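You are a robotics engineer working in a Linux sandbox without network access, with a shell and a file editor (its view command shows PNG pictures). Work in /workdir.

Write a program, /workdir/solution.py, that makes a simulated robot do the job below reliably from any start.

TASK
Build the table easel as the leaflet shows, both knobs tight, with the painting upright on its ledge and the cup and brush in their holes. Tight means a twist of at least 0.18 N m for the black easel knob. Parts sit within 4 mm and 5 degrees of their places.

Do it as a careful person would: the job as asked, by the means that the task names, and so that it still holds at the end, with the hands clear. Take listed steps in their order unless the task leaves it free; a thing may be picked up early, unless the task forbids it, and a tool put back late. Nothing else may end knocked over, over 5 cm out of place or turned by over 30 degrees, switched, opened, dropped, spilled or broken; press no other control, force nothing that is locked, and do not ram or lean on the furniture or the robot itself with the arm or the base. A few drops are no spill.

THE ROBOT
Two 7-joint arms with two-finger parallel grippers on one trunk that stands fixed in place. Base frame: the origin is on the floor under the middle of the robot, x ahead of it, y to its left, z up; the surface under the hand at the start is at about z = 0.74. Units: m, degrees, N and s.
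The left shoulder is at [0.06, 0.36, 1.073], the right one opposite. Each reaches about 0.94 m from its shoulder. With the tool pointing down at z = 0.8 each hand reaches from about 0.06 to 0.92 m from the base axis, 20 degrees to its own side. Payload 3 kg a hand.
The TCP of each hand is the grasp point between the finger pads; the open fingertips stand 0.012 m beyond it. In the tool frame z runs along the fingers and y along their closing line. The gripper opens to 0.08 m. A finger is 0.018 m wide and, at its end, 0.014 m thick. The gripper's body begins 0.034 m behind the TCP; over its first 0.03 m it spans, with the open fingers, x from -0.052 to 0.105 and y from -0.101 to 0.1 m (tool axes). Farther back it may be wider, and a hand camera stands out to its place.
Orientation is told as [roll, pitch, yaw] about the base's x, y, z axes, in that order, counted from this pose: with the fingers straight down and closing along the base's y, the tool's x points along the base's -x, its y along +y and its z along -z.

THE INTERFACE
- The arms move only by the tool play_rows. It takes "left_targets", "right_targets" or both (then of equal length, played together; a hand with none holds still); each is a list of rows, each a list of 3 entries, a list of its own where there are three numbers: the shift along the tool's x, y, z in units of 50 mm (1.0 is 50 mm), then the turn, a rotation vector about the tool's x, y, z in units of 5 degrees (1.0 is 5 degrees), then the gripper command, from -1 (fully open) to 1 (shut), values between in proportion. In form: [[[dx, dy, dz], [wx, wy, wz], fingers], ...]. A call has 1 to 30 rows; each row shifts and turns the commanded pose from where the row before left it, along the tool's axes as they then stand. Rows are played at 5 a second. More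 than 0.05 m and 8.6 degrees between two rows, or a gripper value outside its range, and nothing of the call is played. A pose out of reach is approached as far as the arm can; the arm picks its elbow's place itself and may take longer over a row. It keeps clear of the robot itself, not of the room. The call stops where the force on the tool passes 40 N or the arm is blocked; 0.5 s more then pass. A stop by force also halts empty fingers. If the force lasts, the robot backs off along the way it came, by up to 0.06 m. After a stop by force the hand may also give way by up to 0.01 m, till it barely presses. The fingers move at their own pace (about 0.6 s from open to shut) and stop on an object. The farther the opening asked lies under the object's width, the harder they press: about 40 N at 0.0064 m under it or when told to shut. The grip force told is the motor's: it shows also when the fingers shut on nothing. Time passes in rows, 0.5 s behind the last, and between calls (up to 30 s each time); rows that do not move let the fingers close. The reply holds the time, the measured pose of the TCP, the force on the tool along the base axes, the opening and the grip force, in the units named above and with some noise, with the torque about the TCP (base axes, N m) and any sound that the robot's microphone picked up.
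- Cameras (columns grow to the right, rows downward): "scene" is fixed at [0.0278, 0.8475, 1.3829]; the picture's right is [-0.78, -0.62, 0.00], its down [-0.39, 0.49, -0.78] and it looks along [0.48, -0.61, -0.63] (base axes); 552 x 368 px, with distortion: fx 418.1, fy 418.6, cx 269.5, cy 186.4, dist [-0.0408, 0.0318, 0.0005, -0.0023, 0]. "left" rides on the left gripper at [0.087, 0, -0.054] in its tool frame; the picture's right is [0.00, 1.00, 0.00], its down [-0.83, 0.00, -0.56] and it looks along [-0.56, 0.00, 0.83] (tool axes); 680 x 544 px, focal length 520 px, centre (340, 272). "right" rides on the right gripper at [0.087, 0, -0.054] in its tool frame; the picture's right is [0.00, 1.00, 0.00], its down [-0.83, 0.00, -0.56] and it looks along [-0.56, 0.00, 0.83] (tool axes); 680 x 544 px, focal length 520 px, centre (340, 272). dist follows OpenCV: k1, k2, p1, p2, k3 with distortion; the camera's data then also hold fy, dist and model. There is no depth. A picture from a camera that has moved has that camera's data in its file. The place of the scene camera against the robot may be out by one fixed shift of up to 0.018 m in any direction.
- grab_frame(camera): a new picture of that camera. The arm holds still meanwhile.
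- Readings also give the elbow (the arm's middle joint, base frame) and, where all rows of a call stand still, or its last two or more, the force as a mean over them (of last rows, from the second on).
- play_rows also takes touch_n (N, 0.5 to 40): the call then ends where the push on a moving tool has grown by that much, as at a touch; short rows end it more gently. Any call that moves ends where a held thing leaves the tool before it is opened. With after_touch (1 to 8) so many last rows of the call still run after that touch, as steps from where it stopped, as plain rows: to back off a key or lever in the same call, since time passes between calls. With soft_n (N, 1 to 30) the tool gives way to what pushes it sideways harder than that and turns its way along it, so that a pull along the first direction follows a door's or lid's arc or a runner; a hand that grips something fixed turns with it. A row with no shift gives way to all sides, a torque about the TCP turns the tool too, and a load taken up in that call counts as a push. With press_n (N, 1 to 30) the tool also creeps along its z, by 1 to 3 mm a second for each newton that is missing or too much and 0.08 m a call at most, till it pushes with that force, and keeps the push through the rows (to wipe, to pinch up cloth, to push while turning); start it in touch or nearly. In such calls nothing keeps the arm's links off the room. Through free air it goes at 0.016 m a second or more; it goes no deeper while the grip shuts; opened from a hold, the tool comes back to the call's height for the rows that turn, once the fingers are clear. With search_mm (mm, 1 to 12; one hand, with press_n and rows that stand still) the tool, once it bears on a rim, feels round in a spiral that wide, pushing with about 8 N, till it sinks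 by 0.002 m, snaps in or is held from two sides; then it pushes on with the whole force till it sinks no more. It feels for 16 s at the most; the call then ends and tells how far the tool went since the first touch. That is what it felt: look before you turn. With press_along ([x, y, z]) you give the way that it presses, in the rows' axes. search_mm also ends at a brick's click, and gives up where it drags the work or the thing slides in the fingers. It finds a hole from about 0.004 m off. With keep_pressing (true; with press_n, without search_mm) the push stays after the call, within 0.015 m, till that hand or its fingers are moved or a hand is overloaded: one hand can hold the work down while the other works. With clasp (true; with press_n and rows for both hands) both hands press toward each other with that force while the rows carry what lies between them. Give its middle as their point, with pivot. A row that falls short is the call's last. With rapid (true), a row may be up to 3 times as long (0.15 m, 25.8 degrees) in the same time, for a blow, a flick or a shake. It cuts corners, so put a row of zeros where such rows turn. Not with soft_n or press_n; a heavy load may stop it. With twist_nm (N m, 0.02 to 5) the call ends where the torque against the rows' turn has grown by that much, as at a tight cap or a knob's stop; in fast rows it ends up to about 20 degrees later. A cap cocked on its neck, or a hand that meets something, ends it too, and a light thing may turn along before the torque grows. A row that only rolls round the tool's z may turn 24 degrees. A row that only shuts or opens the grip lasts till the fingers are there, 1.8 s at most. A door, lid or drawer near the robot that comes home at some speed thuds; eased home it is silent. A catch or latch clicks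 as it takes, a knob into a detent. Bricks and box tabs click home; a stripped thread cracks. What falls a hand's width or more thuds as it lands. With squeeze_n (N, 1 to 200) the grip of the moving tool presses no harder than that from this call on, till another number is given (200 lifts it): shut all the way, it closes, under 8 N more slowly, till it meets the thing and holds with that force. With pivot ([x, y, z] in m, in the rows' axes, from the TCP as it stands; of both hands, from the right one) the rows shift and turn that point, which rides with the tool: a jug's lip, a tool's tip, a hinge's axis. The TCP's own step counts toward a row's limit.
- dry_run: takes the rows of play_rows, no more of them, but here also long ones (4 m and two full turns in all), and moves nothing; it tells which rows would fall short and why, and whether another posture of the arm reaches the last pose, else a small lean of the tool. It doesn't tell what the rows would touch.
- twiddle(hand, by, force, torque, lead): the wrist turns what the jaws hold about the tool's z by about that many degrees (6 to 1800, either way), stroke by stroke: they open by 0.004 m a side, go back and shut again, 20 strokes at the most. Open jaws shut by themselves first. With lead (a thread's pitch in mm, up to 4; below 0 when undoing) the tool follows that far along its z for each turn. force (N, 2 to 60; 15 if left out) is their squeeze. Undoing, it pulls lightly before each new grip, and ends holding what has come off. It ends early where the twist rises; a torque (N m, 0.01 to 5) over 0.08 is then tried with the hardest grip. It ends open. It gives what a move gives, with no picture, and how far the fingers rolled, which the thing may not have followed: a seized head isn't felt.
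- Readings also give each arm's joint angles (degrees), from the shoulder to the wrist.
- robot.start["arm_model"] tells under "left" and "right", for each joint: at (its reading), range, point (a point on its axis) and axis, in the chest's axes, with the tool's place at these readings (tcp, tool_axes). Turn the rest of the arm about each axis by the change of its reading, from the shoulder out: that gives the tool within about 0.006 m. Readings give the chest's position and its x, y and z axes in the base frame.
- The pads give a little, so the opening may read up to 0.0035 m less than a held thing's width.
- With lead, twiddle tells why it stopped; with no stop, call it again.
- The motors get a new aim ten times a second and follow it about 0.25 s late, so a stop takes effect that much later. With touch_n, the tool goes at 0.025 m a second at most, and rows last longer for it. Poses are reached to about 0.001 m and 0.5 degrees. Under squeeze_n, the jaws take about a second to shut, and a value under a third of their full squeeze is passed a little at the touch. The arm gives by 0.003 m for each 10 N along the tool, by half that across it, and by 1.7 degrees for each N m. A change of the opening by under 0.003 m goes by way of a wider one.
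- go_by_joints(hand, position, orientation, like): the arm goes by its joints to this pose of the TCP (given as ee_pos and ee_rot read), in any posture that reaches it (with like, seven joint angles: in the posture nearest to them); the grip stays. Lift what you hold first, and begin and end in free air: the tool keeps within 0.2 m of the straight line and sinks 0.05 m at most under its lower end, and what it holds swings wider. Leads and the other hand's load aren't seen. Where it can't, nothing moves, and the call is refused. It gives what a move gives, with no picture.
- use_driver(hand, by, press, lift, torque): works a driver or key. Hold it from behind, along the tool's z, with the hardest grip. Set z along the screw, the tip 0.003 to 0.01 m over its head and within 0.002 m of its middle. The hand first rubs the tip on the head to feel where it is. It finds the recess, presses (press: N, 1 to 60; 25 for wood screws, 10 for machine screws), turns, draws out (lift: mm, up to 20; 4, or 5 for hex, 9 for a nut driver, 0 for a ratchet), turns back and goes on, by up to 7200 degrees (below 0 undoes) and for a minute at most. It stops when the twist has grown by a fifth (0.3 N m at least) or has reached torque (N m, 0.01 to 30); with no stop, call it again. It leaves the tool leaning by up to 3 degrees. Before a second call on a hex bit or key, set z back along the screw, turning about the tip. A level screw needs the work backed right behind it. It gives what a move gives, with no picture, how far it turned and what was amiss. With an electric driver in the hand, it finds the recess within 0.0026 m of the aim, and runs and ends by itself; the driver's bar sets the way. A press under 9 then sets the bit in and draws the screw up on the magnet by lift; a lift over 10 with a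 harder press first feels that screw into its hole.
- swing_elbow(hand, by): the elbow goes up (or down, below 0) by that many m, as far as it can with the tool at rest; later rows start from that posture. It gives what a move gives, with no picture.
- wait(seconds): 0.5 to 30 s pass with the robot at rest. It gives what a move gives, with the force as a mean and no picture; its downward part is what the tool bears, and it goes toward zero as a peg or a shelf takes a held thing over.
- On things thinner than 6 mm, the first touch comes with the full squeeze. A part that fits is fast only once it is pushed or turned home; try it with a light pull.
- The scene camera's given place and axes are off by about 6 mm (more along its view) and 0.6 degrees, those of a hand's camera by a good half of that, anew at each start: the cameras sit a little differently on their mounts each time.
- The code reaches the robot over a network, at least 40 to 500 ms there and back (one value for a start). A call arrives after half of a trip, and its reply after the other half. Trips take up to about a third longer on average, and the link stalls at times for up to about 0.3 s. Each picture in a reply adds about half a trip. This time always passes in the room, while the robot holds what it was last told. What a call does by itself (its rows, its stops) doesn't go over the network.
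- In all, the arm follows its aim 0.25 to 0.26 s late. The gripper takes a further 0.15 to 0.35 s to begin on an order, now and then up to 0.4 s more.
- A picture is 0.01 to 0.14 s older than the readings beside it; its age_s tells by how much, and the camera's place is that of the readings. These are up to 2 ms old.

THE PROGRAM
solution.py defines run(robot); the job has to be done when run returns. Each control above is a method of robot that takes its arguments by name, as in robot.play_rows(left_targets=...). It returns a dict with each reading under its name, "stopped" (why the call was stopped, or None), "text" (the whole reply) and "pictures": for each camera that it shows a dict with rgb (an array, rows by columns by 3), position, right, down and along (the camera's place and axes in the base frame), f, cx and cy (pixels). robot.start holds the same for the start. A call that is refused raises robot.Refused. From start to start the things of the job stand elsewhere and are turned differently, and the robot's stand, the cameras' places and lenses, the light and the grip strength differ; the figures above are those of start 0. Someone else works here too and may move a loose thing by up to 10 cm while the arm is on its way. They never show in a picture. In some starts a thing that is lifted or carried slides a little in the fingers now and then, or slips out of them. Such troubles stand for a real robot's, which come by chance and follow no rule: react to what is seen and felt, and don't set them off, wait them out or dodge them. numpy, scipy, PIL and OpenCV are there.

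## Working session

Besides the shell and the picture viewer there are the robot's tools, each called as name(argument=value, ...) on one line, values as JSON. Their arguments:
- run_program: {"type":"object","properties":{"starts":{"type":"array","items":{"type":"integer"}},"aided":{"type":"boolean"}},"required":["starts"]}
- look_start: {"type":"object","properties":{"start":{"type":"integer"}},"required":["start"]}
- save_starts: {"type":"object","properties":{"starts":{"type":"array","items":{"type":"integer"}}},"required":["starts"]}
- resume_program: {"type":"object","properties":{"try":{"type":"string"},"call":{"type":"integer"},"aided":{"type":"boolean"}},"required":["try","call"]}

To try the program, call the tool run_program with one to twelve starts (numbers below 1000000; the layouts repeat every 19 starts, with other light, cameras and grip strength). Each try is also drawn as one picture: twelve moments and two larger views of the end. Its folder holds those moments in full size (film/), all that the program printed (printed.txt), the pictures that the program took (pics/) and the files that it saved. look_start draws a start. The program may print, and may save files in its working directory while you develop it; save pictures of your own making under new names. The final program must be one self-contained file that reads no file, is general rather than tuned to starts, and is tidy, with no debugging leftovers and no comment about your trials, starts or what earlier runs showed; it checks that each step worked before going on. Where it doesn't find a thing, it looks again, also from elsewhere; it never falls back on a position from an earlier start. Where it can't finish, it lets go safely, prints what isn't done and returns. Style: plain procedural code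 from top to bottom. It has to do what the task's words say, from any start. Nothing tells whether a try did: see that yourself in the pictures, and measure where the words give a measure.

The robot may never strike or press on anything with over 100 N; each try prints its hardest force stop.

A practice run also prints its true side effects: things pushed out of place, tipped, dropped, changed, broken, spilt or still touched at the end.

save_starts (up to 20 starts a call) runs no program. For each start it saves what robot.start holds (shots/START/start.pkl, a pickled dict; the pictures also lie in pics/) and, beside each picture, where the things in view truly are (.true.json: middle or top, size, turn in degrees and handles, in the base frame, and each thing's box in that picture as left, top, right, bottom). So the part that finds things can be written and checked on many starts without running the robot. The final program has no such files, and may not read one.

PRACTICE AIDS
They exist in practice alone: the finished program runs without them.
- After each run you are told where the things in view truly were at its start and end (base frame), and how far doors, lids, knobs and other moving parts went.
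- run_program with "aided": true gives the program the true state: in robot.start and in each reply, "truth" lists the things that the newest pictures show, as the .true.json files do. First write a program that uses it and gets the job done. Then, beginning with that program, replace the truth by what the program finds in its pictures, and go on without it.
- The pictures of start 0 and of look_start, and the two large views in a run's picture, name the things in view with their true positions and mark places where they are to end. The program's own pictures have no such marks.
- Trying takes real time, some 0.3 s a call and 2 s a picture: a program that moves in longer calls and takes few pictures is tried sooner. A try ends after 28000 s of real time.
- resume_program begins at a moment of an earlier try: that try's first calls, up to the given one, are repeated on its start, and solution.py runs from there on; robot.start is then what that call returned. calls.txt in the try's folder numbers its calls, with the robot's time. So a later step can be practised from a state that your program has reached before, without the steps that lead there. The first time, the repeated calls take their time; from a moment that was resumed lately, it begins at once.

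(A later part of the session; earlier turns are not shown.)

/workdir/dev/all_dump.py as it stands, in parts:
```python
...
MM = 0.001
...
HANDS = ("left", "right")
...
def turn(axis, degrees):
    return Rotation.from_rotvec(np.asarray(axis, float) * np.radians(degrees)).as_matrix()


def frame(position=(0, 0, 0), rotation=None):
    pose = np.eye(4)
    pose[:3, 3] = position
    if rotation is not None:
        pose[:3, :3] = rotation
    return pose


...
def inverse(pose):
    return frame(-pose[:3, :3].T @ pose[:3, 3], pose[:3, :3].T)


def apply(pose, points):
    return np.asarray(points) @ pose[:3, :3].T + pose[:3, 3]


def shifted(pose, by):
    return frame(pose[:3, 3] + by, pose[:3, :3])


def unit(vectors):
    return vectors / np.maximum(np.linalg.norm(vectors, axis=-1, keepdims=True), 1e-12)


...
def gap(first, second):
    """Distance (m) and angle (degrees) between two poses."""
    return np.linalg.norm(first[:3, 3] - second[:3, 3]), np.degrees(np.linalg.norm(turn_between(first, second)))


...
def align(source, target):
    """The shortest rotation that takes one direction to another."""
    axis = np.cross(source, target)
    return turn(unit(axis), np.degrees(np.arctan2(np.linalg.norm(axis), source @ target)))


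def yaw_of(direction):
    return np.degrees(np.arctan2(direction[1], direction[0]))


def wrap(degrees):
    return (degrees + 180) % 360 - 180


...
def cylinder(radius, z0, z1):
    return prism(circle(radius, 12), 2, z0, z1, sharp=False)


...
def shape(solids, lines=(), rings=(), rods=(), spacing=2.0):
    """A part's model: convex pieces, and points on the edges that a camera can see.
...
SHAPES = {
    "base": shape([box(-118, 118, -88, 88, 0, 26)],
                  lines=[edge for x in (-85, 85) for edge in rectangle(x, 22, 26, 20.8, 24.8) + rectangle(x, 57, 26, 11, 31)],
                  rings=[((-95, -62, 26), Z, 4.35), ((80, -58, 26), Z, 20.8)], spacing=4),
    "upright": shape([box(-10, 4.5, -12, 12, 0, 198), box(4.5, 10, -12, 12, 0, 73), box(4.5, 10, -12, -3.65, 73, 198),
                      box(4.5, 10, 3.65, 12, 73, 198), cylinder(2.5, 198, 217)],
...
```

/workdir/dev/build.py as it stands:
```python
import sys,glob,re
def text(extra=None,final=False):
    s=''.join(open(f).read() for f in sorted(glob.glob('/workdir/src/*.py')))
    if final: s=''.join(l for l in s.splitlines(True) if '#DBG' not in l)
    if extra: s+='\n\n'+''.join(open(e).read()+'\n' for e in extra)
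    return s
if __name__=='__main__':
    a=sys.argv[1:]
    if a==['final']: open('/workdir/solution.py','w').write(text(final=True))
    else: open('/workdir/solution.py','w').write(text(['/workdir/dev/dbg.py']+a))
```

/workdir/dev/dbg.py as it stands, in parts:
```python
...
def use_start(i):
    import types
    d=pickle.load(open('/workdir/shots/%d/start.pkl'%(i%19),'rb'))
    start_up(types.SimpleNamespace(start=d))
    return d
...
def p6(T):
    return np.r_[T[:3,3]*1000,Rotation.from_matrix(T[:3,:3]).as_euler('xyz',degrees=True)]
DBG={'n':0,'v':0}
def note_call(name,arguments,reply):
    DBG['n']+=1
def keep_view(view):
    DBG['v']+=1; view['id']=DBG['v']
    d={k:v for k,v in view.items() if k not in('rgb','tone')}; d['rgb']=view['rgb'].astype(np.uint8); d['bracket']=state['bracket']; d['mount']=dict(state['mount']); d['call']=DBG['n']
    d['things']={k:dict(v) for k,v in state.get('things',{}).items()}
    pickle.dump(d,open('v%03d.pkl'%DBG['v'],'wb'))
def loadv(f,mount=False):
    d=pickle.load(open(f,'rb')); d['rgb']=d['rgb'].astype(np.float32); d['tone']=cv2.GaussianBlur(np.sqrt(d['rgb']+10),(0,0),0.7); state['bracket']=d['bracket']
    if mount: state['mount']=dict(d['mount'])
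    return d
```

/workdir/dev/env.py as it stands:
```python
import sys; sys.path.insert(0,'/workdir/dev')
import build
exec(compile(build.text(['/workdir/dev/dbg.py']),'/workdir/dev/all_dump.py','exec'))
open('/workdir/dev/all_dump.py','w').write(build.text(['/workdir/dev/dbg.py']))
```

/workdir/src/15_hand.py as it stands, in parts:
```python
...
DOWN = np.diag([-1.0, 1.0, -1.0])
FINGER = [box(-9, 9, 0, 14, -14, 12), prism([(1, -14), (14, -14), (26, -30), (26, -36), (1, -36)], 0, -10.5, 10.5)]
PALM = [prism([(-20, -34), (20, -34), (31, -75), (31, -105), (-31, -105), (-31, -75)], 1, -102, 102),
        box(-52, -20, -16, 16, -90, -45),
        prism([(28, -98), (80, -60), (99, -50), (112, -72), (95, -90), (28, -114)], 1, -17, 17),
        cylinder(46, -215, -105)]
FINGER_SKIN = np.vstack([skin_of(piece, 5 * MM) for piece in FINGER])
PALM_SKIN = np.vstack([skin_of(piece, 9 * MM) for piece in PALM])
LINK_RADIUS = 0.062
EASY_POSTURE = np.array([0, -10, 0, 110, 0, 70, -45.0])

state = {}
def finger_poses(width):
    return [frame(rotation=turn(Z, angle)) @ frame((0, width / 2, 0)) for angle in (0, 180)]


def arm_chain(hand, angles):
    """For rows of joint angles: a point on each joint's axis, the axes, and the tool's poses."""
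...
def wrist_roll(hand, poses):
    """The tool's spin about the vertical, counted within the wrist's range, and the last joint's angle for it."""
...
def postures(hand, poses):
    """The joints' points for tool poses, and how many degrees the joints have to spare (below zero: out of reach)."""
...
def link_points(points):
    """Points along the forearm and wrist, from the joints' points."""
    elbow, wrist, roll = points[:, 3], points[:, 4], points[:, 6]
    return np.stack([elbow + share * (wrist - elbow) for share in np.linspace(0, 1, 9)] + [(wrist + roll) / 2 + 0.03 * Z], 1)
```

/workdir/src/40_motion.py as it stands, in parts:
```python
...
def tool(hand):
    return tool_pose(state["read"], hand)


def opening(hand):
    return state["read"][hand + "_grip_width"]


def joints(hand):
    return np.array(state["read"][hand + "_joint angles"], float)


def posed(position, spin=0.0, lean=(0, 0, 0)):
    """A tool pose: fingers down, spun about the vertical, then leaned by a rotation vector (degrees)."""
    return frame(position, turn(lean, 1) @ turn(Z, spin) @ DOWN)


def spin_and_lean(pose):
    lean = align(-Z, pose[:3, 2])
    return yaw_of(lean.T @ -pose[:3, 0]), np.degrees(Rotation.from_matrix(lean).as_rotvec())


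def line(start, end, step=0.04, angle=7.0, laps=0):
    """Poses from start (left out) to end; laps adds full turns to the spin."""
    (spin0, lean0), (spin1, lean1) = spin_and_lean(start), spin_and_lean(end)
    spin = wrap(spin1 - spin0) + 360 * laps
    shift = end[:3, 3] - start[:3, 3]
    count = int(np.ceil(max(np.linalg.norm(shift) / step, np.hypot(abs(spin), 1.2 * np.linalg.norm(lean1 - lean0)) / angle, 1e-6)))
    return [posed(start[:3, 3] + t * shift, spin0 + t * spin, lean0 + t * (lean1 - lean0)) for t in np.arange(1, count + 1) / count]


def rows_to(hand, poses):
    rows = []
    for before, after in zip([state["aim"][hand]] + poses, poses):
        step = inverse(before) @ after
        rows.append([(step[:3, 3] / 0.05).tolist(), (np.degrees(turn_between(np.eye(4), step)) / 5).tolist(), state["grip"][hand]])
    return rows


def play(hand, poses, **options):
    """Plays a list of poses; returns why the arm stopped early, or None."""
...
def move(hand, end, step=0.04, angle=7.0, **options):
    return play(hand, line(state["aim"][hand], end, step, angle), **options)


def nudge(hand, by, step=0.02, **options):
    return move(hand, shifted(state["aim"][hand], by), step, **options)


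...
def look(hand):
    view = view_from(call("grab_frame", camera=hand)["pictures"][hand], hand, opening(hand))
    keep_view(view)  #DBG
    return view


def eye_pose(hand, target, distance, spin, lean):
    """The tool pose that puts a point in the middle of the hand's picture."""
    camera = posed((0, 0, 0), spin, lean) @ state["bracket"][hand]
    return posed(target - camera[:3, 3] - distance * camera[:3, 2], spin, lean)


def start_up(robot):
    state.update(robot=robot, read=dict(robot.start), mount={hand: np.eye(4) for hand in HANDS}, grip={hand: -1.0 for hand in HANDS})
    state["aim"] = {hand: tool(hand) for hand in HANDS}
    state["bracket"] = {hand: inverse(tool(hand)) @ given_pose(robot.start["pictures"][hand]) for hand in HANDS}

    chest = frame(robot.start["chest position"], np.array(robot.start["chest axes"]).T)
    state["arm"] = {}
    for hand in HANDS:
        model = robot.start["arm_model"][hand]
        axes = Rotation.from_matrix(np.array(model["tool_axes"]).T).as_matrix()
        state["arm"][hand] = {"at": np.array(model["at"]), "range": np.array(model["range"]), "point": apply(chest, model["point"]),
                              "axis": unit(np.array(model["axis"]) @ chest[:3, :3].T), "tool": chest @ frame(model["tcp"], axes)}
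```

```bash
cd /workdir; cat > src/35_room.py <<'E'


# ---------------------------------------------------------------- keeping clear

def kind_of(name):
    return name.split()[0]


def parts_now(without=()):
    """(kind, pose) of every known thing, also of those in a hand."""
    held = {name: tool(hand) @ grip for hand, (name, grip) in state["held"].items()}
    return [(kind_of(name), pose) for name, pose in {**state["poses"], **held}.items() if name not in without]


def bodies_of(parts):
    return [(pose, SHAPES[kind]["solids"]) for kind, pose in parts]


def hand_bodies(pose, width):
    return [(pose, PALM)] + [(pose @ finger, FINGER) for finger in finger_poses(width)]


def arm_bodies(hand):
    points = arm_chain(hand, joints(hand)[None])[0][0]
    links = [(frame(points[a], align(Z, unit(points[b] - points[a]))), LINK) for a, b in ((1, 3), (3, 4))]
    return links + hand_bodies(tool(hand), opening(hand))


def other(hand):
    return HANDS[1 - HANDS.index(hand)]


def distances(bodies, points, limit):
    """How far each point is from the table and the (pose, pieces) bodies, up to limit."""
    flat = points.reshape(-1, 3)
    columns = np.ascontiguousarray(flat.T)
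    nearest = np.minimum(columns[2] - state["table"], limit)
    for pose, pieces in bodies:
        corners = apply(pose, np.vstack([piece["corners"] for piece in pieces]))
        low, high = corners.min(0) - limit, corners.max(0) + limit
        near = np.nonzero(columns[2] < high[2])[0]
        for axis in (1, 0, 2):
            values = columns[axis, near]
            near = near[(values > low[axis]) & (values < high[axis])]
        if len(near):
            local = apply(inverse(pose), flat[near]).T
            for piece in pieces:
                sides = piece["planes"][:, :3] @ local + piece["planes"][:, 3:]
                away = sides.max(0)
                if len(sides) == 6:
                    away = np.minimum(away, 0) + np.sqrt((np.maximum(sides, 0) ** 2).sum(0))
                nearest[near] = np.minimum(nearest[near], away)
    return nearest.reshape(points.shape[:-1])


def carried(poses, points):
    return points @ poses[:, :3, :3].transpose(0, 2, 1) + poses[:, None, :3, 3]


def finger_points(width):
    return np.vstack([apply(finger, FINGER_SKIN) for finger in finger_poses(width)])


def hand_room(poses, width, bodies, limit=0.012):
    """Spare room of the hand at each tool pose; the palm has to stay farther off than the fingers."""
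    fingers = distances(bodies, carried(poses, finger_points(width)), limit).min(1)
    return np.minimum(fingers, distances(bodies, carried(poses, PALM_SKIN), limit + 2 * MM).min(1) - 2 * MM)


def arm_room(hand, poses, bodies, limit=0.012):
    """Spare room of the arm's links at each tool pose; far below zero where a pose is out of reach."""
    points, spare = postures(hand, poses)
    room = distances(bodies, link_points(points), limit + LINK_RADIUS).min(1) - LINK_RADIUS
    return np.minimum(room, (spare - 4) * 0.5 * MM)


def room_along(hand, poses, limit=0.012):
    """Spare room of the whole arm and its load at each pose of a path."""
    poses = np.array(poses)
    load = state["held"].get(hand)
    bodies, mate = bodies_of(parts_now(load[:1] if load else ())), arm_bodies(other(hand))
    room = np.minimum(hand_room(poses, opening(hand), bodies, limit), arm_room(hand, poses, bodies + mate, limit))
    room = np.minimum(room, distances(mate, carried(poses, PALM_SKIN[::3]), limit + 0.03).min(1) - 0.03)
    if load:
        skin = apply(load[1], SHAPES[kind_of(load[0])]["skin"])
        room = np.minimum(room, distances(bodies + mate, carried(poses, skin), limit).min(1))
    return room
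E
python3 - <<'E'
s=open('/workdir/src/15_hand.py').read()
s=s.replace("LINK_RADIUS = 0.062\n","LINK = [cylinder(65, -40, 400)]\nLINK_RADIUS = 0.062\n")
open('/workdir/src/15_hand.py','w').write(s)
s=open('/workdir/src/40_motion.py').read()
a=s.index('def line('); b=s.index('def rows_to')
s=s[:a]+'''def line(hand, start, end, step=0.04, angle=7.0):
    """Poses from start (left out) to end; the tool spins the way round that the wrist allows."""
    (spin0, lean0), (spin1, lean1) = spin_and_lean(start), spin_and_lean(end)
    spin = wrist_roll(hand, end)[0] - wrist_roll(hand, start)[0]
    spin = wrap(spin1 - spin0) if abs(spin) > 340 else spin
    shift = end[:3, 3] - start[:3, 3]
    count = int(np.ceil(max(np.linalg.norm(shift) / step, np.hypot(abs(spin), 1.2 * np.linalg.norm(lean1 - lean0)) / angle, 1e-6)))
    return [posed(start[:3, 3] + t * shift, spin0 + t * spin, lean0 + t * (lean1 - lean0)) for t in np.arange(1, count + 1) / count]


'''+s[b:]
s=s.replace('line(state["aim"][hand], end, step, angle)','line(hand, state["aim"][hand], end, step, angle)')
a=s.index('def eye_pose('); b=s.index('def start_up')
s=s[:a]+'''def eye_pose(hand, target, distance, heading, tilt):
    """The tool pose whose camera looks at a point, tilted from straight down toward a heading."""
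    bracket = state["bracket"][hand]
    rotation = turn(Z, heading) @ turn(Y, np.degrees(np.arccos(bracket[2, 2])) - tilt) @ DOWN
    return frame(target - rotation @ (bracket[:3, 3] + distance * bracket[:3, 2]), rotation)


'''+s[b:]
s=s.replace('''    state["aim"] = {hand''','''    state.update(poses={}, held={}, table=0.74)
    state["aim"] = {hand''')
s=s.replace('''def nudge(''','''def route(hand, end):
    """The lowest clear way to a pose: up, across and down. Returns its corners and its spare room."""
    start = state["aim"][hand]
    lowest = max(start[2, 3], end[2, 3])
    best = None, -np.inf
    for rise, pull in itertools.product([0, 0.03, 0.07, 0.12, 0.18, 0.25, 0.33], [0, 0.1]):
        above = [shifted(pose, Z * (lowest + rise - pose[2, 3])) for pose in (start, end)]
        tucked = [shifted(pose, pull * unit(state["arm"][hand]["point"][0] - pose[:3, 3]) * (1, 1, 0)) for pose in above]
        for corners in [[above[0], above[1], end]] if pull == 0 else [[above[0], *tucked, above[1], end], [*tucked, end]]:
            legs = [line(hand, a, b, 0.02, 8) for a, b in zip([start] + corners, corners)]
            poses = np.array(sum(legs, []))
            from_ends = np.min([np.linalg.norm(poses[:, :3, 3] - pose[:3, 3], axis=1) for pose in (start, end)], axis=0)
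            room = room_along(hand, poses)
            room = (room + np.where(room > 0, 0.01 * np.clip(1 - from_ends / 0.15, 0, 1), 0)).min()
            if room > best[1]:
                best = corners, room
            if room > 0.01:
                return best
    return best


def travel(hand, end, step=0.04):
    corners, room = route(hand, end)
    if room < 0:
        raise RuntimeError(f"no clear way for the {hand} hand")
    legs = [line(hand, a, b, step) for a, b in zip([state["aim"][hand]] + corners, corners) if max(gap(a, b)) > 1e-5]
    stopped = play(hand, sum(legs, []))
    if stopped:
        raise RuntimeError(f"the {hand} hand was stopped on its way: {stopped}")


def nudge(''')
open('/workdir/src/40_motion.py','w').write(s)
s=open('/workdir/dev/dbg.py').read()
s=s.replace('''    DBG['n']+=1
''','''    DBG['n']+=1
    r=state['read']
    with open('log.txt','a') as f:
        a={k:(len(v) if k.endswith('targets') else v) for k,v in arguments.items()}
        f.write('%d %s %s -> %s\\n'%(DBG['n'],name,a,reply.get('stopped')))
        for h in HANDS:
            if h+'_targets' in arguments or arguments.get('hand')==h:
                f.write('    %s %s F%s T%s w%.1f g%.0f q%s\\n'%(h,np.array(r[h+'_ee_pos'])*1000,r[h+'_ee_rot'],r[h+'_wrist_force'],r[h+'_wrist_torque'],r[h+'_grip_width']*1000,r[h+'_gripper_force'],r[h+'_joint angles']) if 0 else '    %s %s %s F%s T%s w%.1f g%.0f q%s\\n'%(h,np.array(r[h+'_ee_pos'])*1000,r[h+'_ee_rot'],r[h+'_wrist_force'],r[h+'_wrist_torque'],r[h+'_grip_width']*1000,r[h+'_gripper_force'],r[h+'_joint angles']))
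    with open('texts.txt','a') as f: f.write('## %d\\n%s\\n'%(DBG['n'],reply.get('text')))
''')
s=s.replace("d['things']={k:dict(v) for k,v in state.get('things',{}).items()}","d['poses']=dict(state['poses']); d['held']=dict(state['held']); d['read']={k:v for k,v in state['read'].items() if k not in ('pictures','text','arm_model','truth')}")
open('/workdir/dev/dbg.py','w').write(s)
E
cat > dev/x_survey.py <<'E'
def run(robot):
    start_up(robot)
    for hand in HANDS: nudge(hand,Z*(1.2-tool(hand)[2,3]),0.045)
    move('right',posed((0.42,-0.45,1.2)))
    for hand,side,spots in (('left',1,[(0.42,0.20),(0.70,0.22),(0.68,0.55),(0.42,0.58)]),('right',-1,[(0.42,-0.05),(0.70,-0.05),(0.70,-0.36),(0.42,-0.38)])):
        for x,y in spots:
            bearing=yaw_of((x-0.06,y-side*0.36))
            move(hand,eye_pose(hand,np.array([x,y,0.74]),0.58,bearing-side*160,0)); look(hand)
E
cd dev; python3 - <<'E'
from env import *
use_start(1)
for hand,side,spots in (('left',1,[(0.42,0.20),(0.70,0.22),(0.68,0.55),(0.42,0.58)]),('right',-1,[(0.42,-0.05),(0.70,-0.05),(0.70,-0.36),(0.42,-0.38)])):
    for x,y in spots:
        bearing=yaw_of((x-0.06,y-side*0.36))
        P=eye_pose(hand,np.array([x,y,0.74]),0.58,bearing-side*160,0); print(p6(P),postures(hand,P[None])[1],wrist_roll(hand,P))
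E
cd ..; python3 dev/build.py dev/x_survey.py
```

```text
[ 379.1   203.01 1227.18  180.    -34.21   -3.96] [21.08] (np.float64(-183.96248897457815), np.float64(-157.77268483986228))
[ 659.33  214.71 1227.18  180.    -34.21    7.66] [59.16] (np.float64(-172.3390872783262), np.float64(-158.71288096671287))
[ 647.15  525.44 1227.18  180.    -34.21   37.04] [58.06] (np.float64(-142.96223220437443), np.float64(-158.6919683944268))
[ 394.29  548.04 1227.18  180.    -34.21   51.43] [24.91] (np.float64(-128.5704343851615), np.float64(-157.91498679277936))
[ 381.78  -65.17 1227.2   180.    -34.23   20.73] [30.03] (np.float64(200.7321066997092), np.float64(-158.22432094211243))
[ 659.16  -54.84 1227.2   180.    -34.23    5.84] [63.2] (np.float64(185.84438755456034), np.float64(-158.8506300169192))
[ 661.13 -346.56 1227.2   180.    -34.23  -20.  ] [56.24] (np.float64(160.0), np.float64(-158.72085053773958))
[ 381.94 -364.42 1227.2   180.    -34.23  -23.18] [18.36] (np.float64(156.82016988013575), np.float64(-157.61159654827028))
```

run_program(starts=[0,1,2,3,4,5,7,8,10,13,14,18])

```text
start 0: the program ran to its end; ended at 31 s after 19 calls; force stops 0; side effects: none; picture: runs/009_start0/film.png
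truly, at the start (base frame, m): easel base middle [0.592, 0.234, 0.753], turned -89.0 degrees; easel upright middle [0.518, 0.648, 0.762], turned -1.0 degrees; easel brace middle [0.555, -0.13, 0.77], turned -90.0 degrees; red ledge peg middle [0.474, 0.026, 0.753], turned 0.0 degrees; easel upright middle [0.515, 0.596, 0.762], turned -1.0 degrees; easel brace middle [0.555, -0.175, 0.77], turned -90.0 degrees; red ledge peg middle [0.474, -0.056, 0.753], turned -180.0 degrees; easel ledge middle [0.607, 0.501, 0.768], turned -178.0 degrees; easel slat middle [0.53, -0.015, 0.765], turned -90.0 degrees; easel slat middle [0.575, -0.015, 0.765], turned -90.0 degrees; easel slat middle [0.62, -0.015, 0.765], turned -90.0 degrees; easel top rail middle [0.503, 0.428, 0.758], turned -3.0 degrees; flower painting middle [0.67, -0.015, 0.821], turned -90.0 degrees; teal dipper middle [0.466, -0.174, 0.763], turned -108.0 degrees; purple brush middle [0.66, -0.16, 0.823], turned -90.0 degrees; black easel knob middle [0.344, -0.06, 0.747], turned 90.0 degrees
truly, at the end (base frame, m): easel base middle [0.592, 0.234, 0.753], turned -89.0 degrees; easel upright middle [0.518, 0.648, 0.762], turned -1.0 degrees; easel brace middle [0.555, -0.13, 0.77], turned -90.0 degrees; red ledge peg middle [0.474, 0.026, 0.753], turned 0.0 degrees; easel upright middle [0.515, 0.596, 0.762], turned -1.0 degrees; easel brace middle [0.555, -0.175, 0.77], turned -90.0 degrees; red ledge peg middle [0.474, -0.056, 0.753], turned -180.0 degrees; easel ledge middle [0.607, 0.501, 0.768], turned -178.0 degrees; easel slat middle [0.53, -0.015, 0.765], turned -90.0 degrees; easel slat middle [0.575, -0.015, 0.765], turned -90.0 degrees; easel slat middle [0.62, -0.015, 0.765], turned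 -90.0 degrees; easel top rail middle [0.503, 0.428, 0.758], turned -3.0 degrees; flower painting middle [0.67, -0.015, 0.821], turned -90.0 degrees; teal dipper middle [0.466, -0.174, 0.763], turned -108.0 degrees; purple brush middle [0.66, -0.16, 0.823], turned -90.0 degrees; black easel knob middle [0.344, -0.06, 0.747], turned 90.0 degrees

start 1: the program ran to its end; ended at 36 s after 19 calls; force stops 0; side effects: none; picture: runs/009_start1/film.png
truly, at the start (base frame, m): easel base middle [0.559, 0.178, 0.753], turned 1.0 degrees; easel upright middle [0.624, 0.606, 0.762], turned 10.0 degrees; easel brace middle [0.655, -0.18, 0.77], turned -90.0 degrees; red ledge peg middle [0.574, -0.024, 0.753], turned 0.0 degrees; easel upright middle [0.622, 0.554, 0.762], turned 10.0 degrees; easel brace middle [0.655, -0.225, 0.77], turned -90.0 degrees; red ledge peg middle [0.574, -0.106, 0.753], turned -180.0 degrees; easel ledge middle [0.615, 0.477, 0.769], turned 178.0 degrees; easel slat middle [0.63, -0.065, 0.765], turned -90.0 degrees; easel slat middle [0.675, -0.065, 0.765], turned -90.0 degrees; easel slat middle [0.72, -0.065, 0.765], turned -90.0 degrees; easel top rail middle [0.634, 0.337, 0.751], turned -2.0 degrees; flower painting middle [0.77, -0.065, 0.821], turned -90.0 degrees; teal dipper middle [0.5, -0.169, 0.763], turned 71.0 degrees; purple brush middle [0.76, -0.21, 0.823], turned -90.0 degrees; black easel knob middle [0.581, -0.242, 0.753], turned 22.0 degrees
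truly, at the end (base frame, m): easel base middle [0.559, 0.178, 0.753], turned 1.0 degrees; easel upright middle [0.624, 0.606, 0.762], turned 10.0 degrees; easel brace middle [0.655, -0.18, 0.77], turned -90.0 degrees; red ledge peg middle [0.574, -0.024, 0.753], turned 0.0 degrees; easel upright middle [0.622, 0.554, 0.762], turned 10.0 degrees; easel brace middle [0.655, -0.225, 0.77], turned -90.0 degrees; red ledge peg middle [0.574, -0.106, 0.753], turned -180.0 degrees; easel ledge middle [0.615, 0.477, 0.769], turned 178.0 degrees; easel slat middle [0.63, -0.065, 0.765], turned -90.0 degrees; easel slat middle [0.675, -0.065, 0.765], turned -90.0 degrees; easel slat middle [0.72, -0.065, 0.765], turned -90.0 degrees; easel top rail middle [0.634, 0.337, 0.751], turned -2.0 degrees; flower painting middle [0.77, -0.065, 0.821], turned -90.0 degrees; teal dipper middle [0.5, -0.169, 0.763], turned 71.0 degrees; purple brush middle [0.76, -0.21, 0.823], turned -90.0 degrees; black easel knob middle [0.581, -0.242, 0.753], turned 22.0 degrees

start 2: the program ran to its end; ended at 34 s after 19 calls; force stops 0; side effects: none; picture: runs/009_start2/film.png
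truly, at the start (base frame, m): easel base middle [0.452, 0.136, 0.753], turned -5.0 degrees; easel upright middle [0.428, 0.552, 0.762], turned 9.0 degrees; easel brace middle [0.455, -0.23, 0.77], turned -90.0 degrees; red ledge peg middle [0.374, -0.074, 0.753], turned 0.0 degrees; easel upright middle [0.428, 0.5, 0.762], turned 9.0 degrees; easel brace middle [0.455, -0.275, 0.77], turned -90.0 degrees; red ledge peg middle [0.374, -0.156, 0.753], turned -180.0 degrees; easel ledge middle [0.425, 0.423, 0.769], turned -180.0 degrees; easel slat middle [0.43, -0.115, 0.765], turned -90.0 degrees; easel slat middle [0.475, -0.115, 0.765], turned -90.0 degrees; easel slat middle [0.52, -0.115, 0.765], turned -90.0 degrees; easel top rail middle [0.343, 0.335, 0.757], turned 167.0 degrees; flower painting middle [0.57, -0.115, 0.821], turned -90.0 degrees; teal dipper middle [0.596, -0.335, 0.757], turned -106.0 degrees; purple brush middle [0.56, -0.26, 0.823], turned -90.0 degrees; black easel knob middle [0.487, -0.003, 0.75], turned 11.0 degrees
truly, at the end (base frame, m): easel base middle [0.452, 0.136, 0.753], turned -5.0 degrees; easel upright middle [0.428, 0.552, 0.762], turned 9.0 degrees; easel brace middle [0.455, -0.23, 0.77], turned -90.0 degrees; red ledge peg middle [0.374, -0.074, 0.753], turned 0.0 degrees; easel upright middle [0.428, 0.5, 0.762], turned 9.0 degrees; easel brace middle [0.455, -0.275, 0.77], turned -90.0 degrees; red ledge peg middle [0.374, -0.156, 0.753], turned -180.0 degrees; easel ledge middle [0.425, 0.423, 0.769], turned -180.0 degrees; easel slat middle [0.43, -0.115, 0.765], turned -90.0 degrees; easel slat middle [0.475, -0.115, 0.765], turned -90.0 degrees; easel slat middle [0.52, -0.115, 0.765], turned -90.0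 degrees; easel top rail middle [0.343, 0.335, 0.757], turned 167.0 degrees; flower painting middle [0.57, -0.115, 0.821], turned -90.0 degrees; teal dipper middle [0.596, -0.335, 0.757], turned -106.0 degrees; purple brush middle [0.56, -0.26, 0.823], turned -90.0 degrees; black easel knob middle [0.487, -0.003, 0.75], turned 11.0 degrees

start 3: the program ran to its end; ended at 38 s after 19 calls; force stops 0; side effects: none; picture: runs/009_start3/film.png
truly, at the start (base frame, m): easel base middle [0.548, 0.237, 0.753], turned -84.0 degrees; easel upright middle [0.449, 0.657, 0.762], turned 30.0 degrees; easel brace middle [0.513, -0.132, 0.77], turned -88.0 degrees; red ledge peg middle [0.426, 0.02, 0.753], turned 2.0 degrees; easel upright middle [0.451, 0.605, 0.762], turned 30.0 degrees; easel brace middle [0.515, -0.177, 0.77], turned -88.0 degrees; red ledge peg middle [0.429, -0.062, 0.753], turned -178.0 degrees; easel ledge middle [0.425, 0.754, 0.762], turned 164.0 degrees; easel slat middle [0.483, -0.018, 0.765], turned -88.0 degrees; easel slat middle [0.528, -0.017, 0.765], turned -88.0 degrees; easel slat middle [0.573, -0.015, 0.765], turned -88.0 degrees; easel top rail middle [0.452, 0.437, 0.758], turned 2.0 degrees; flower painting middle [0.623, -0.013, 0.821], turned -88.0 degrees; teal dipper middle [0.45, -0.141, 0.763], turned 132.0 degrees; purple brush middle [0.619, -0.158, 0.823], turned -88.0 degrees; black easel knob middle [0.392, 0.214, 0.747], turned -18.0 degrees
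truly, at the end (base frame, m): easel base middle [0.548, 0.237, 0.753], turned -84.0 degrees; easel upright middle [0.449, 0.657, 0.762], turned 30.0 degrees; easel brace middle [0.513, -0.132, 0.77], turned -88.0 degrees; red ledge peg middle [0.426, 0.02, 0.753], turned 2.0 degrees; easel upright middle [0.451, 0.605, 0.762], turned 30.0 degrees; easel brace middle [0.515, -0.177, 0.77], turned -88.0 degrees; red ledge peg middle [0.429, -0.062, 0.753], turned -178.0 degrees; easel ledge middle [0.425, 0.754, 0.762], turned 164.0 degrees; easel slat middle [0.483, -0.018, 0.765], turned -88.0 degrees; easel slat middle [0.528, -0.017, 0.765], turned -88.0 degrees; easel slat middle [0.573, -0.015, 0.765], turned -88.0 degrees; easel top rail middle [0.452, 0.437, 0.758], turned 2.0 degrees; flower painting middle [0.623, -0.013, 0.821], turned -88.0 degrees; teal dipper middle [0.45, -0.141, 0.763], turned 132.0 degrees; purple brush middle [0.619, -0.158, 0.823], turned -88.0 degrees; black easel knob middle [0.392, 0.214, 0.747], turned -18.0 degrees

start 4: the program ran to its end; ended at 32 s after 19 calls; force stops 0; side effects: none; picture: runs/009_start4/film.png
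truly, at the start (base frame, m): easel base middle [0.58, 0.14, 0.753], turned -92.0 degrees; easel upright middle [0.623, 0.545, 0.762], turned 13.0 degrees; easel brace middle [0.605, -0.23, 0.77], turned -90.0 degrees; red ledge peg middle [0.524, -0.074, 0.753], turned 0.0 degrees; easel upright middle [0.624, 0.493, 0.762], turned 13.0 degrees; easel brace middle [0.605, -0.275, 0.77], turned -90.0 degrees; red ledge peg middle [0.524, -0.156, 0.753], turned -180.0 degrees; easel ledge middle [0.546, 0.375, 0.769], turned 36.0 degrees; easel slat middle [0.58, -0.115, 0.765], turned -90.0 degrees; easel slat middle [0.625, -0.115, 0.765], turned -90.0 degrees; easel slat middle [0.67, -0.115, 0.765], turned -90.0 degrees; easel top rail middle [0.442, 0.15, 0.746], turned -95.0 degrees; flower painting middle [0.72, -0.115, 0.821], turned -90.0 degrees; teal dipper middle [0.507, -0.215, 0.763], turned 8.0 degrees; purple brush middle [0.71, -0.26, 0.823], turned -90.0 degrees; black easel knob middle [0.395, -0.24, 0.747], turned -94.0 degrees
truly, at the end (base frame, m): easel base middle [0.58, 0.14, 0.753], turned -92.0 degrees; easel upright middle [0.623, 0.545, 0.762], turned 13.0 degrees; easel brace middle [0.605, -0.23, 0.77], turned -90.0 degrees; red ledge peg middle [0.524, -0.074, 0.753], turned 0.0 degrees; easel upright middle [0.624, 0.493, 0.762], turned 13.0 degrees; easel brace middle [0.605, -0.275, 0.77], turned -90.0 degrees; red ledge peg middle [0.524, -0.156, 0.753], turned -180.0 degrees; easel ledge middle [0.546, 0.375, 0.769], turned 36.0 degrees; easel slat middle [0.58, -0.115, 0.765], turned -90.0 degrees; easel slat middle [0.625, -0.115, 0.765], turned -90.0 degrees; easel slat middle [0.67, -0.115, 0.765], turned -90.0 degrees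; easel top rail middle [0.442, 0.15, 0.746], turned -95.0 degrees; flower painting middle [0.72, -0.115, 0.821], turned -90.0 degrees; teal dipper middle [0.507, -0.215, 0.763], turned 8.0 degrees; purple brush middle [0.71, -0.26, 0.823], turned -90.0 degrees; black easel knob middle [0.395, -0.24, 0.747], turned -94.0 degrees

start 5: the program ran to its end; ended at 38 s after 19 calls; force stops 0; side effects: none; picture: runs/009_start5/film.png
truly, at the start (base frame, m): easel base middle [0.533, 0.145, 0.753], turned 25.0 degrees; easel upright middle [0.535, 0.558, 0.762], turned 12.0 degrees; easel brace middle [0.555, -0.23, 0.77], turned -90.0 degrees; red ledge peg middle [0.474, -0.074, 0.753], turned 0.0 degrees; easel upright middle [0.539, 0.506, 0.762], turned 12.0 degrees; easel brace middle [0.555, -0.275, 0.77], turned -90.0 degrees; red ledge peg middle [0.474, -0.156, 0.753], turned -180.0 degrees; easel ledge middle [0.542, 0.428, 0.769], turned -175.0 degrees; easel slat middle [0.53, -0.115, 0.765], turned -90.0 degrees; easel slat middle [0.575, -0.115, 0.765], turned -90.0 degrees; easel slat middle [0.62, -0.115, 0.765], turned -90.0 degrees; easel top rail middle [0.6, 0.347, 0.758], turned 3.0 degrees; flower painting middle [0.67, -0.115, 0.821], turned -90.0 degrees; teal dipper middle [0.736, -0.142, 0.757], turned -88.0 degrees; purple brush middle [0.66, -0.26, 0.823], turned -90.0 degrees; black easel knob middle [0.65, -0.401, 0.747], turned -24.0 degrees
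truly, at the end (base frame, m): easel base middle [0.533, 0.145, 0.753], turned 25.0 degrees; easel upright middle [0.535, 0.558, 0.762], turned 12.0 degrees; easel brace middle [0.555, -0.23, 0.77], turned -90.0 degrees; red ledge peg middle [0.474, -0.074, 0.753], turned 0.0 degrees; easel upright middle [0.539, 0.506, 0.762], turned 12.0 degrees; easel brace middle [0.555, -0.275, 0.77], turned -90.0 degrees; red ledge peg middle [0.474, -0.156, 0.753], turned -180.0 degrees; easel ledge middle [0.542, 0.428, 0.769], turned -175.0 degrees; easel slat middle [0.53, -0.115, 0.765], turned -90.0 degrees; easel slat middle [0.575, -0.115, 0.765], turned -90.0 degrees; easel slat middle [0.62, -0.115, 0.765], turned -90.0 degrees; easel top rail middle [0.6, 0.347, 0.758], turned 3.0 degrees; flower painting middle [0.67, -0.115, 0.821], turned -90.0 degrees; teal dipper middle [0.736, -0.142, 0.757], turned -88.0 degrees; purple brush middle [0.66, -0.26, 0.823], turned -90.0 degrees; black easel knob middle [0.65, -0.401, 0.747], turned -24.0 degrees

start 7: the program ran to its end; ended at 34 s after 19 calls; force stops 0; side effects: none; picture: runs/009_start7/film.png
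truly, at the start (base frame, m): easel base middle [0.656, 0.13, 0.753], turned -84.0 degrees; easel upright middle [0.546, 0.548, 0.762], turned 11.0 degrees; easel brace middle [0.605, -0.23, 0.77], turned -90.0 degrees; red ledge peg middle [0.524, -0.074, 0.753], turned 0.0 degrees; easel upright middle [0.548, 0.496, 0.762], turned 11.0 degrees; easel brace middle [0.605, -0.275, 0.77], turned -90.0 degrees; red ledge peg middle [0.524, -0.156, 0.753], turned -180.0 degrees; easel ledge middle [0.583, 0.424, 0.769], turned 8.0 degrees; easel slat middle [0.58, -0.115, 0.765], turned -90.0 degrees; easel slat middle [0.625, -0.115, 0.765], turned -90.0 degrees; easel slat middle [0.67, -0.115, 0.765], turned -90.0 degrees; easel top rail middle [0.551, 0.328, 0.758], turned 2.0 degrees; flower painting middle [0.72, -0.115, 0.821], turned -90.0 degrees; teal dipper middle [0.869, -0.157, 0.757], turned -45.0 degrees; purple brush middle [0.71, -0.26, 0.823], turned -90.0 degrees; black easel knob middle [0.717, -0.21, 0.753], turned 165.0 degrees
truly, at the end (base frame, m): easel base middle [0.656, 0.13, 0.753], turned -84.0 degrees; easel upright middle [0.546, 0.548, 0.762], turned 11.0 degrees; easel brace middle [0.605, -0.23, 0.77], turned -90.0 degrees; red ledge peg middle [0.524, -0.074, 0.753], turned 0.0 degrees; easel upright middle [0.548, 0.496, 0.762], turned 11.0 degrees; easel brace middle [0.605, -0.275, 0.77], turned -90.0 degrees; red ledge peg middle [0.524, -0.156, 0.753], turned -180.0 degrees; easel ledge middle [0.583, 0.424, 0.769], turned 8.0 degrees; easel slat middle [0.58, -0.115, 0.765], turned -90.0 degrees; easel slat middle [0.625, -0.115, 0.765], turned -90.0 degrees; easel slat middle [0.67, -0.115, 0.765], turned -90.0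 degrees; easel top rail middle [0.551, 0.328, 0.758], turned 2.0 degrees; flower painting middle [0.72, -0.115, 0.821], turned -90.0 degrees; teal dipper middle [0.869, -0.157, 0.757], turned -45.0 degrees; purple brush middle [0.71, -0.26, 0.823], turned -90.0 degrees; black easel knob middle [0.717, -0.21, 0.753], turned 165.0 degrees

start 8: the program ran to its end; ended at 35 s after 19 calls; force stops 0; side effects: none; picture: runs/009_start8/film.png
truly, at the start (base frame, m): easel base middle [0.489, 0.207, 0.753], turned 5.0 degrees; easel upright middle [0.526, 0.648, 0.762], turned 5.0 degrees; easel brace middle [0.555, -0.13, 0.77], turned -90.0 degrees; red ledge peg middle [0.474, 0.026, 0.753], turned 0.0 degrees; easel upright middle [0.524, 0.596, 0.762], turned 5.0 degrees; easel brace middle [0.555, -0.175, 0.77], turned -90.0 degrees; red ledge peg middle [0.474, -0.056, 0.753], turned -180.0 degrees; easel ledge middle [0.447, 0.512, 0.769], turned 168.0 degrees; easel slat middle [0.53, -0.015, 0.765], turned -90.0 degrees; easel slat middle [0.575, -0.015, 0.765], turned -90.0 degrees; easel slat middle [0.62, -0.015, 0.765], turned -90.0 degrees; easel top rail middle [0.512, 0.428, 0.758], turned -3.0 degrees; flower painting middle [0.67, -0.015, 0.821], turned -90.0 degrees; teal dipper middle [0.537, -0.261, 0.757], turned 37.0 degrees; purple brush middle [0.66, -0.16, 0.823], turned -90.0 degrees; black easel knob middle [0.418, -0.216, 0.75], turned -127.0 degrees
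truly, at the end (base frame, m): easel base middle [0.489, 0.207, 0.753], turned 5.0 degrees; easel upright middle [0.526, 0.648, 0.762], turned 5.0 degrees; easel brace middle [0.555, -0.13, 0.77], turned -90.0 degrees; red ledge peg middle [0.474, 0.026, 0.753], turned 0.0 degrees; easel upright middle [0.524, 0.596, 0.762], turned 5.0 degrees; easel brace middle [0.555, -0.175, 0.77], turned -90.0 degrees; red ledge peg middle [0.474, -0.056, 0.753], turned -180.0 degrees; easel ledge middle [0.447, 0.512, 0.769], turned 168.0 degrees; easel slat middle [0.53, -0.015, 0.765], turned -90.0 degrees; easel slat middle [0.575, -0.015, 0.765], turned -90.0 degrees; easel slat middle [0.62, -0.015, 0.765], turned -90.0 degrees; easel top rail middle [0.512, 0.428, 0.758], turned -3.0 degrees; flower painting middle [0.67, -0.015, 0.821], turned -90.0 degrees; teal dipper middle [0.537, -0.261, 0.757], turned 37.0 degrees; purple brush middle [0.66, -0.16, 0.823], turned -90.0 degrees; black easel knob middle [0.418, -0.216, 0.75], turned -127.0 degrees

start 10: the program ran to its end; ended at 35 s after 19 calls; force stops 0; side effects: none; picture: runs/009_start10/film.png
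truly, at the start (base frame, m): easel base middle [0.389, 0.031, 0.753], turned -85.0 degrees; easel upright middle [0.488, 0.454, 0.762], turned 29.0 degrees; easel brace middle [0.505, -0.33, 0.77], turned -90.0 degrees; red ledge peg middle [0.424, -0.174, 0.753], turned 0.0 degrees; easel upright middle [0.498, 0.403, 0.762], turned 29.0 degrees; easel brace middle [0.505, -0.375, 0.77], turned -90.0 degrees; red ledge peg middle [0.424, -0.256, 0.753], turned -180.0 degrees; easel ledge middle [0.51, 0.326, 0.769], turned -169.0 degrees; easel slat middle [0.48, -0.215, 0.765], turned -90.0 degrees; easel slat middle [0.525, -0.215, 0.765], turned -90.0 degrees; easel slat middle [0.57, -0.215, 0.765], turned -90.0 degrees; easel top rail middle [0.612, 0.042, 0.746], turned -62.0 degrees; flower painting middle [0.62, -0.215, 0.821], turned -90.0 degrees; teal dipper middle [0.707, -0.34, 0.757], turned 94.0 degrees; purple brush middle [0.61, -0.36, 0.823], turned -90.0 degrees; black easel knob middle [0.407, -0.503, 0.747], turned -77.0 degrees
truly, at the end (base frame, m): easel base middle [0.389, 0.031, 0.753], turned -85.0 degrees; easel upright middle [0.488, 0.454, 0.762], turned 29.0 degrees; easel brace middle [0.505, -0.33, 0.77], turned -90.0 degrees; red ledge peg middle [0.424, -0.174, 0.753], turned 0.0 degrees; easel upright middle [0.498, 0.403, 0.762], turned 29.0 degrees; easel brace middle [0.505, -0.375, 0.77], turned -90.0 degrees; red ledge peg middle [0.424, -0.256, 0.753], turned -180.0 degrees; easel ledge middle [0.51, 0.326, 0.769], turned -169.0 degrees; easel slat middle [0.48, -0.215, 0.765], turned -90.0 degrees; easel slat middle [0.525, -0.215, 0.765], turned -90.0 degrees; easel slat middle [0.57, -0.215, 0.765], turned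 -90.0 degrees; easel top rail middle [0.612, 0.042, 0.746], turned -62.0 degrees; flower painting middle [0.62, -0.215, 0.821], turned -90.0 degrees; teal dipper middle [0.707, -0.34, 0.757], turned 94.0 degrees; purple brush middle [0.61, -0.36, 0.823], turned -90.0 degrees; black easel knob middle [0.407, -0.503, 0.747], turned -77.0 degrees

start 13: the program ran to its end; ended at 38 s after 19 calls; force stops 0; side effects: none; picture: runs/009_start13/film.png
truly, at the start (base frame, m): easel base middle [0.639, 0.198, 0.753], turned 173.0 degrees; easel upright middle [0.618, 0.603, 0.762], turned 3.0 degrees; easel brace middle [0.605, -0.18, 0.77], turned -90.0 degrees; red ledge peg middle [0.524, -0.024, 0.753], turned 0.0 degrees; easel upright middle [0.616, 0.551, 0.762], turned 3.0 degrees; easel brace middle [0.605, -0.225, 0.77], turned -90.0 degrees; red ledge peg middle [0.524, -0.106, 0.753], turned -180.0 degrees; easel ledge middle [0.576, 0.465, 0.769], turned -179.0 degrees; easel slat middle [0.58, -0.065, 0.765], turned -90.0 degrees; easel slat middle [0.625, -0.065, 0.765], turned -90.0 degrees; easel slat middle [0.67, -0.065, 0.765], turned -90.0 degrees; easel top rail middle [0.606, 0.383, 0.758], turned -2.0 degrees; flower painting middle [0.72, -0.065, 0.821], turned -90.0 degrees; teal dipper middle [0.509, -0.328, 0.757], turned 111.0 degrees; purple brush middle [0.71, -0.21, 0.823], turned -90.0 degrees; black easel knob middle [0.448, 0.306, 0.747], turned 56.0 degrees
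truly, at the end (base frame, m): easel base middle [0.639, 0.198, 0.753], turned 173.0 degrees; easel upright middle [0.618, 0.603, 0.762], turned 3.0 degrees; easel brace middle [0.605, -0.18, 0.77], turned -90.0 degrees; red ledge peg middle [0.524, -0.024, 0.753], turned 0.0 degrees; easel upright middle [0.616, 0.551, 0.762], turned 3.0 degrees; easel brace middle [0.605, -0.225, 0.77], turned -90.0 degrees; red ledge peg middle [0.524, -0.106, 0.753], turned -180.0 degrees; easel ledge middle [0.576, 0.465, 0.769], turned -179.0 degrees; easel slat middle [0.58, -0.065, 0.765], turned -90.0 degrees; easel slat middle [0.625, -0.065, 0.765], turned -90.0 degrees; easel slat middle [0.67, -0.065, 0.765], turned -90.0 degrees; easel top rail middle [0.606, 0.383, 0.758], turned -2.0 degrees; flower painting middle [0.72, -0.065, 0.821], turned -90.0 degrees; teal dipper middle [0.509, -0.328, 0.757], turned 111.0 degrees; purple brush middle [0.71, -0.21, 0.823], turned -90.0 degrees; black easel knob middle [0.448, 0.306, 0.747], turned 56.0 degrees

start 14: the program ran to its end; ended at 33 s after 19 calls; force stops 0; side effects: none; picture: runs/009_start14/film.png
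truly, at the start (base frame, m): easel base middle [0.63, 0.162, 0.753], turned 2.0 degrees; easel upright middle [0.608, 0.555, 0.762], turned 14.0 degrees; easel brace middle [0.605, -0.23, 0.77], turned -90.0 degrees; red ledge peg middle [0.524, -0.074, 0.753], turned 0.0 degrees; easel upright middle [0.614, 0.503, 0.762], turned 14.0 degrees; easel brace middle [0.605, -0.275, 0.77], turned -90.0 degrees; red ledge peg middle [0.524, -0.156, 0.753], turned -180.0 degrees; easel ledge middle [0.619, 0.426, 0.769], turned -174.0 degrees; easel slat middle [0.58, -0.115, 0.765], turned -90.0 degrees; easel slat middle [0.625, -0.115, 0.765], turned -90.0 degrees; easel slat middle [0.67, -0.115, 0.765], turned -90.0 degrees; easel top rail middle [0.629, 0.336, 0.758], turned 6.0 degrees; flower painting middle [0.72, -0.115, 0.821], turned -90.0 degrees; teal dipper middle [0.459, -0.202, 0.763], turned 103.0 degrees; purple brush middle [0.71, -0.26, 0.823], turned -90.0 degrees; black easel knob middle [0.419, 0.128, 0.747], turned -46.0 degrees
truly, at the end (base frame, m): easel base middle [0.63, 0.162, 0.753], turned 2.0 degrees; easel upright middle [0.608, 0.555, 0.762], turned 14.0 degrees; easel brace middle [0.605, -0.23, 0.77], turned -90.0 degrees; red ledge peg middle [0.524, -0.074, 0.753], turned 0.0 degrees; easel upright middle [0.614, 0.503, 0.762], turned 14.0 degrees; easel brace middle [0.605, -0.275, 0.77], turned -90.0 degrees; red ledge peg middle [0.524, -0.156, 0.753], turned -180.0 degrees; easel ledge middle [0.619, 0.426, 0.769], turned -174.0 degrees; easel slat middle [0.58, -0.115, 0.765], turned -90.0 degrees; easel slat middle [0.625, -0.115, 0.765], turned -90.0 degrees; easel slat middle [0.67, -0.115, 0.765], turned -90.0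 degrees; easel top rail middle [0.629, 0.336, 0.758], turned 6.0 degrees; flower painting middle [0.72, -0.115, 0.821], turned -90.0 degrees; teal dipper middle [0.459, -0.202, 0.763], turned 103.0 degrees; purple brush middle [0.71, -0.26, 0.823], turned -90.0 degrees; black easel knob middle [0.419, 0.128, 0.747], turned -46.0 degrees

start 18: the program ran to its end; ended at 39 s after 19 calls; force stops 0; side effects: none; picture: runs/009_start18/film.png
truly, at the start (base frame, m): easel base middle [0.63, 0.248, 0.753], turned 162.0 degrees; easel upright middle [0.56, 0.655, 0.762], turned 4.0 degrees; easel brace middle [0.605, -0.13, 0.77], turned -90.0 degrees; red ledge peg middle [0.524, 0.026, 0.753], turned 0.0 degrees; easel upright middle [0.558, 0.603, 0.762], turned 4.0 degrees; easel brace middle [0.605, -0.175, 0.77], turned -90.0 degrees; red ledge peg middle [0.524, -0.056, 0.753], turned -180.0 degrees; easel ledge middle [0.54, 0.516, 0.769], turned -7.0 degrees; easel slat middle [0.58, -0.015, 0.765], turned -90.0 degrees; easel slat middle [0.625, -0.015, 0.765], turned -90.0 degrees; easel slat middle [0.67, -0.015, 0.765], turned -90.0 degrees; easel top rail middle [0.548, 0.436, 0.758], turned -2.0 degrees; flower painting middle [0.72, -0.015, 0.821], turned -90.0 degrees; teal dipper middle [0.399, -0.138, 0.757], turned 28.0 degrees; purple brush middle [0.71, -0.16, 0.823], turned -90.0 degrees; black easel knob middle [0.399, -0.039, 0.747], turned 170.0 degrees
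truly, at the end (base frame, m): easel base middle [0.63, 0.248, 0.753], turned 162.0 degrees; easel upright middle [0.56, 0.655, 0.762], turned 4.0 degrees; easel brace middle [0.605, -0.13, 0.77], turned -90.0 degrees; red ledge peg middle [0.524, 0.026, 0.753], turned 0.0 degrees; easel upright middle [0.558, 0.603, 0.762], turned 4.0 degrees; easel brace middle [0.605, -0.175, 0.77], turned -90.0 degrees; red ledge peg middle [0.524, -0.056, 0.753], turned -180.0 degrees; easel ledge middle [0.54, 0.516, 0.769], turned -7.0 degrees; easel slat middle [0.58, -0.015, 0.765], turned -90.0 degrees; easel slat middle [0.625, -0.015, 0.765], turned -90.0 degrees; easel slat middle [0.67, -0.015, 0.765], turned -90.0 degrees; easel top rail middle [0.548, 0.436, 0.758], turned -2.0 degrees; flower painting middle [0.72, -0.015, 0.821], turned -90.0 degrees; teal dipper middle [0.399, -0.138, 0.757], turned 28.0 degrees; purple brush middle [0.71, -0.16, 0.823], turned -90.0 degrees; black easel knob middle [0.399, -0.039, 0.747], turned 170.0 degrees
```

```bash
ls /workdir/runs
```

```text
002_start1
003_start0
004_start0
005_start0
006_start0
007_start0
008_start1
008_start10
008_start2
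008_start3
009_start0
009_start1
009_start10
009_start13
009_start14
009_start18
009_start2
009_start3
009_start4
009_start5
009_start7
009_start8
```

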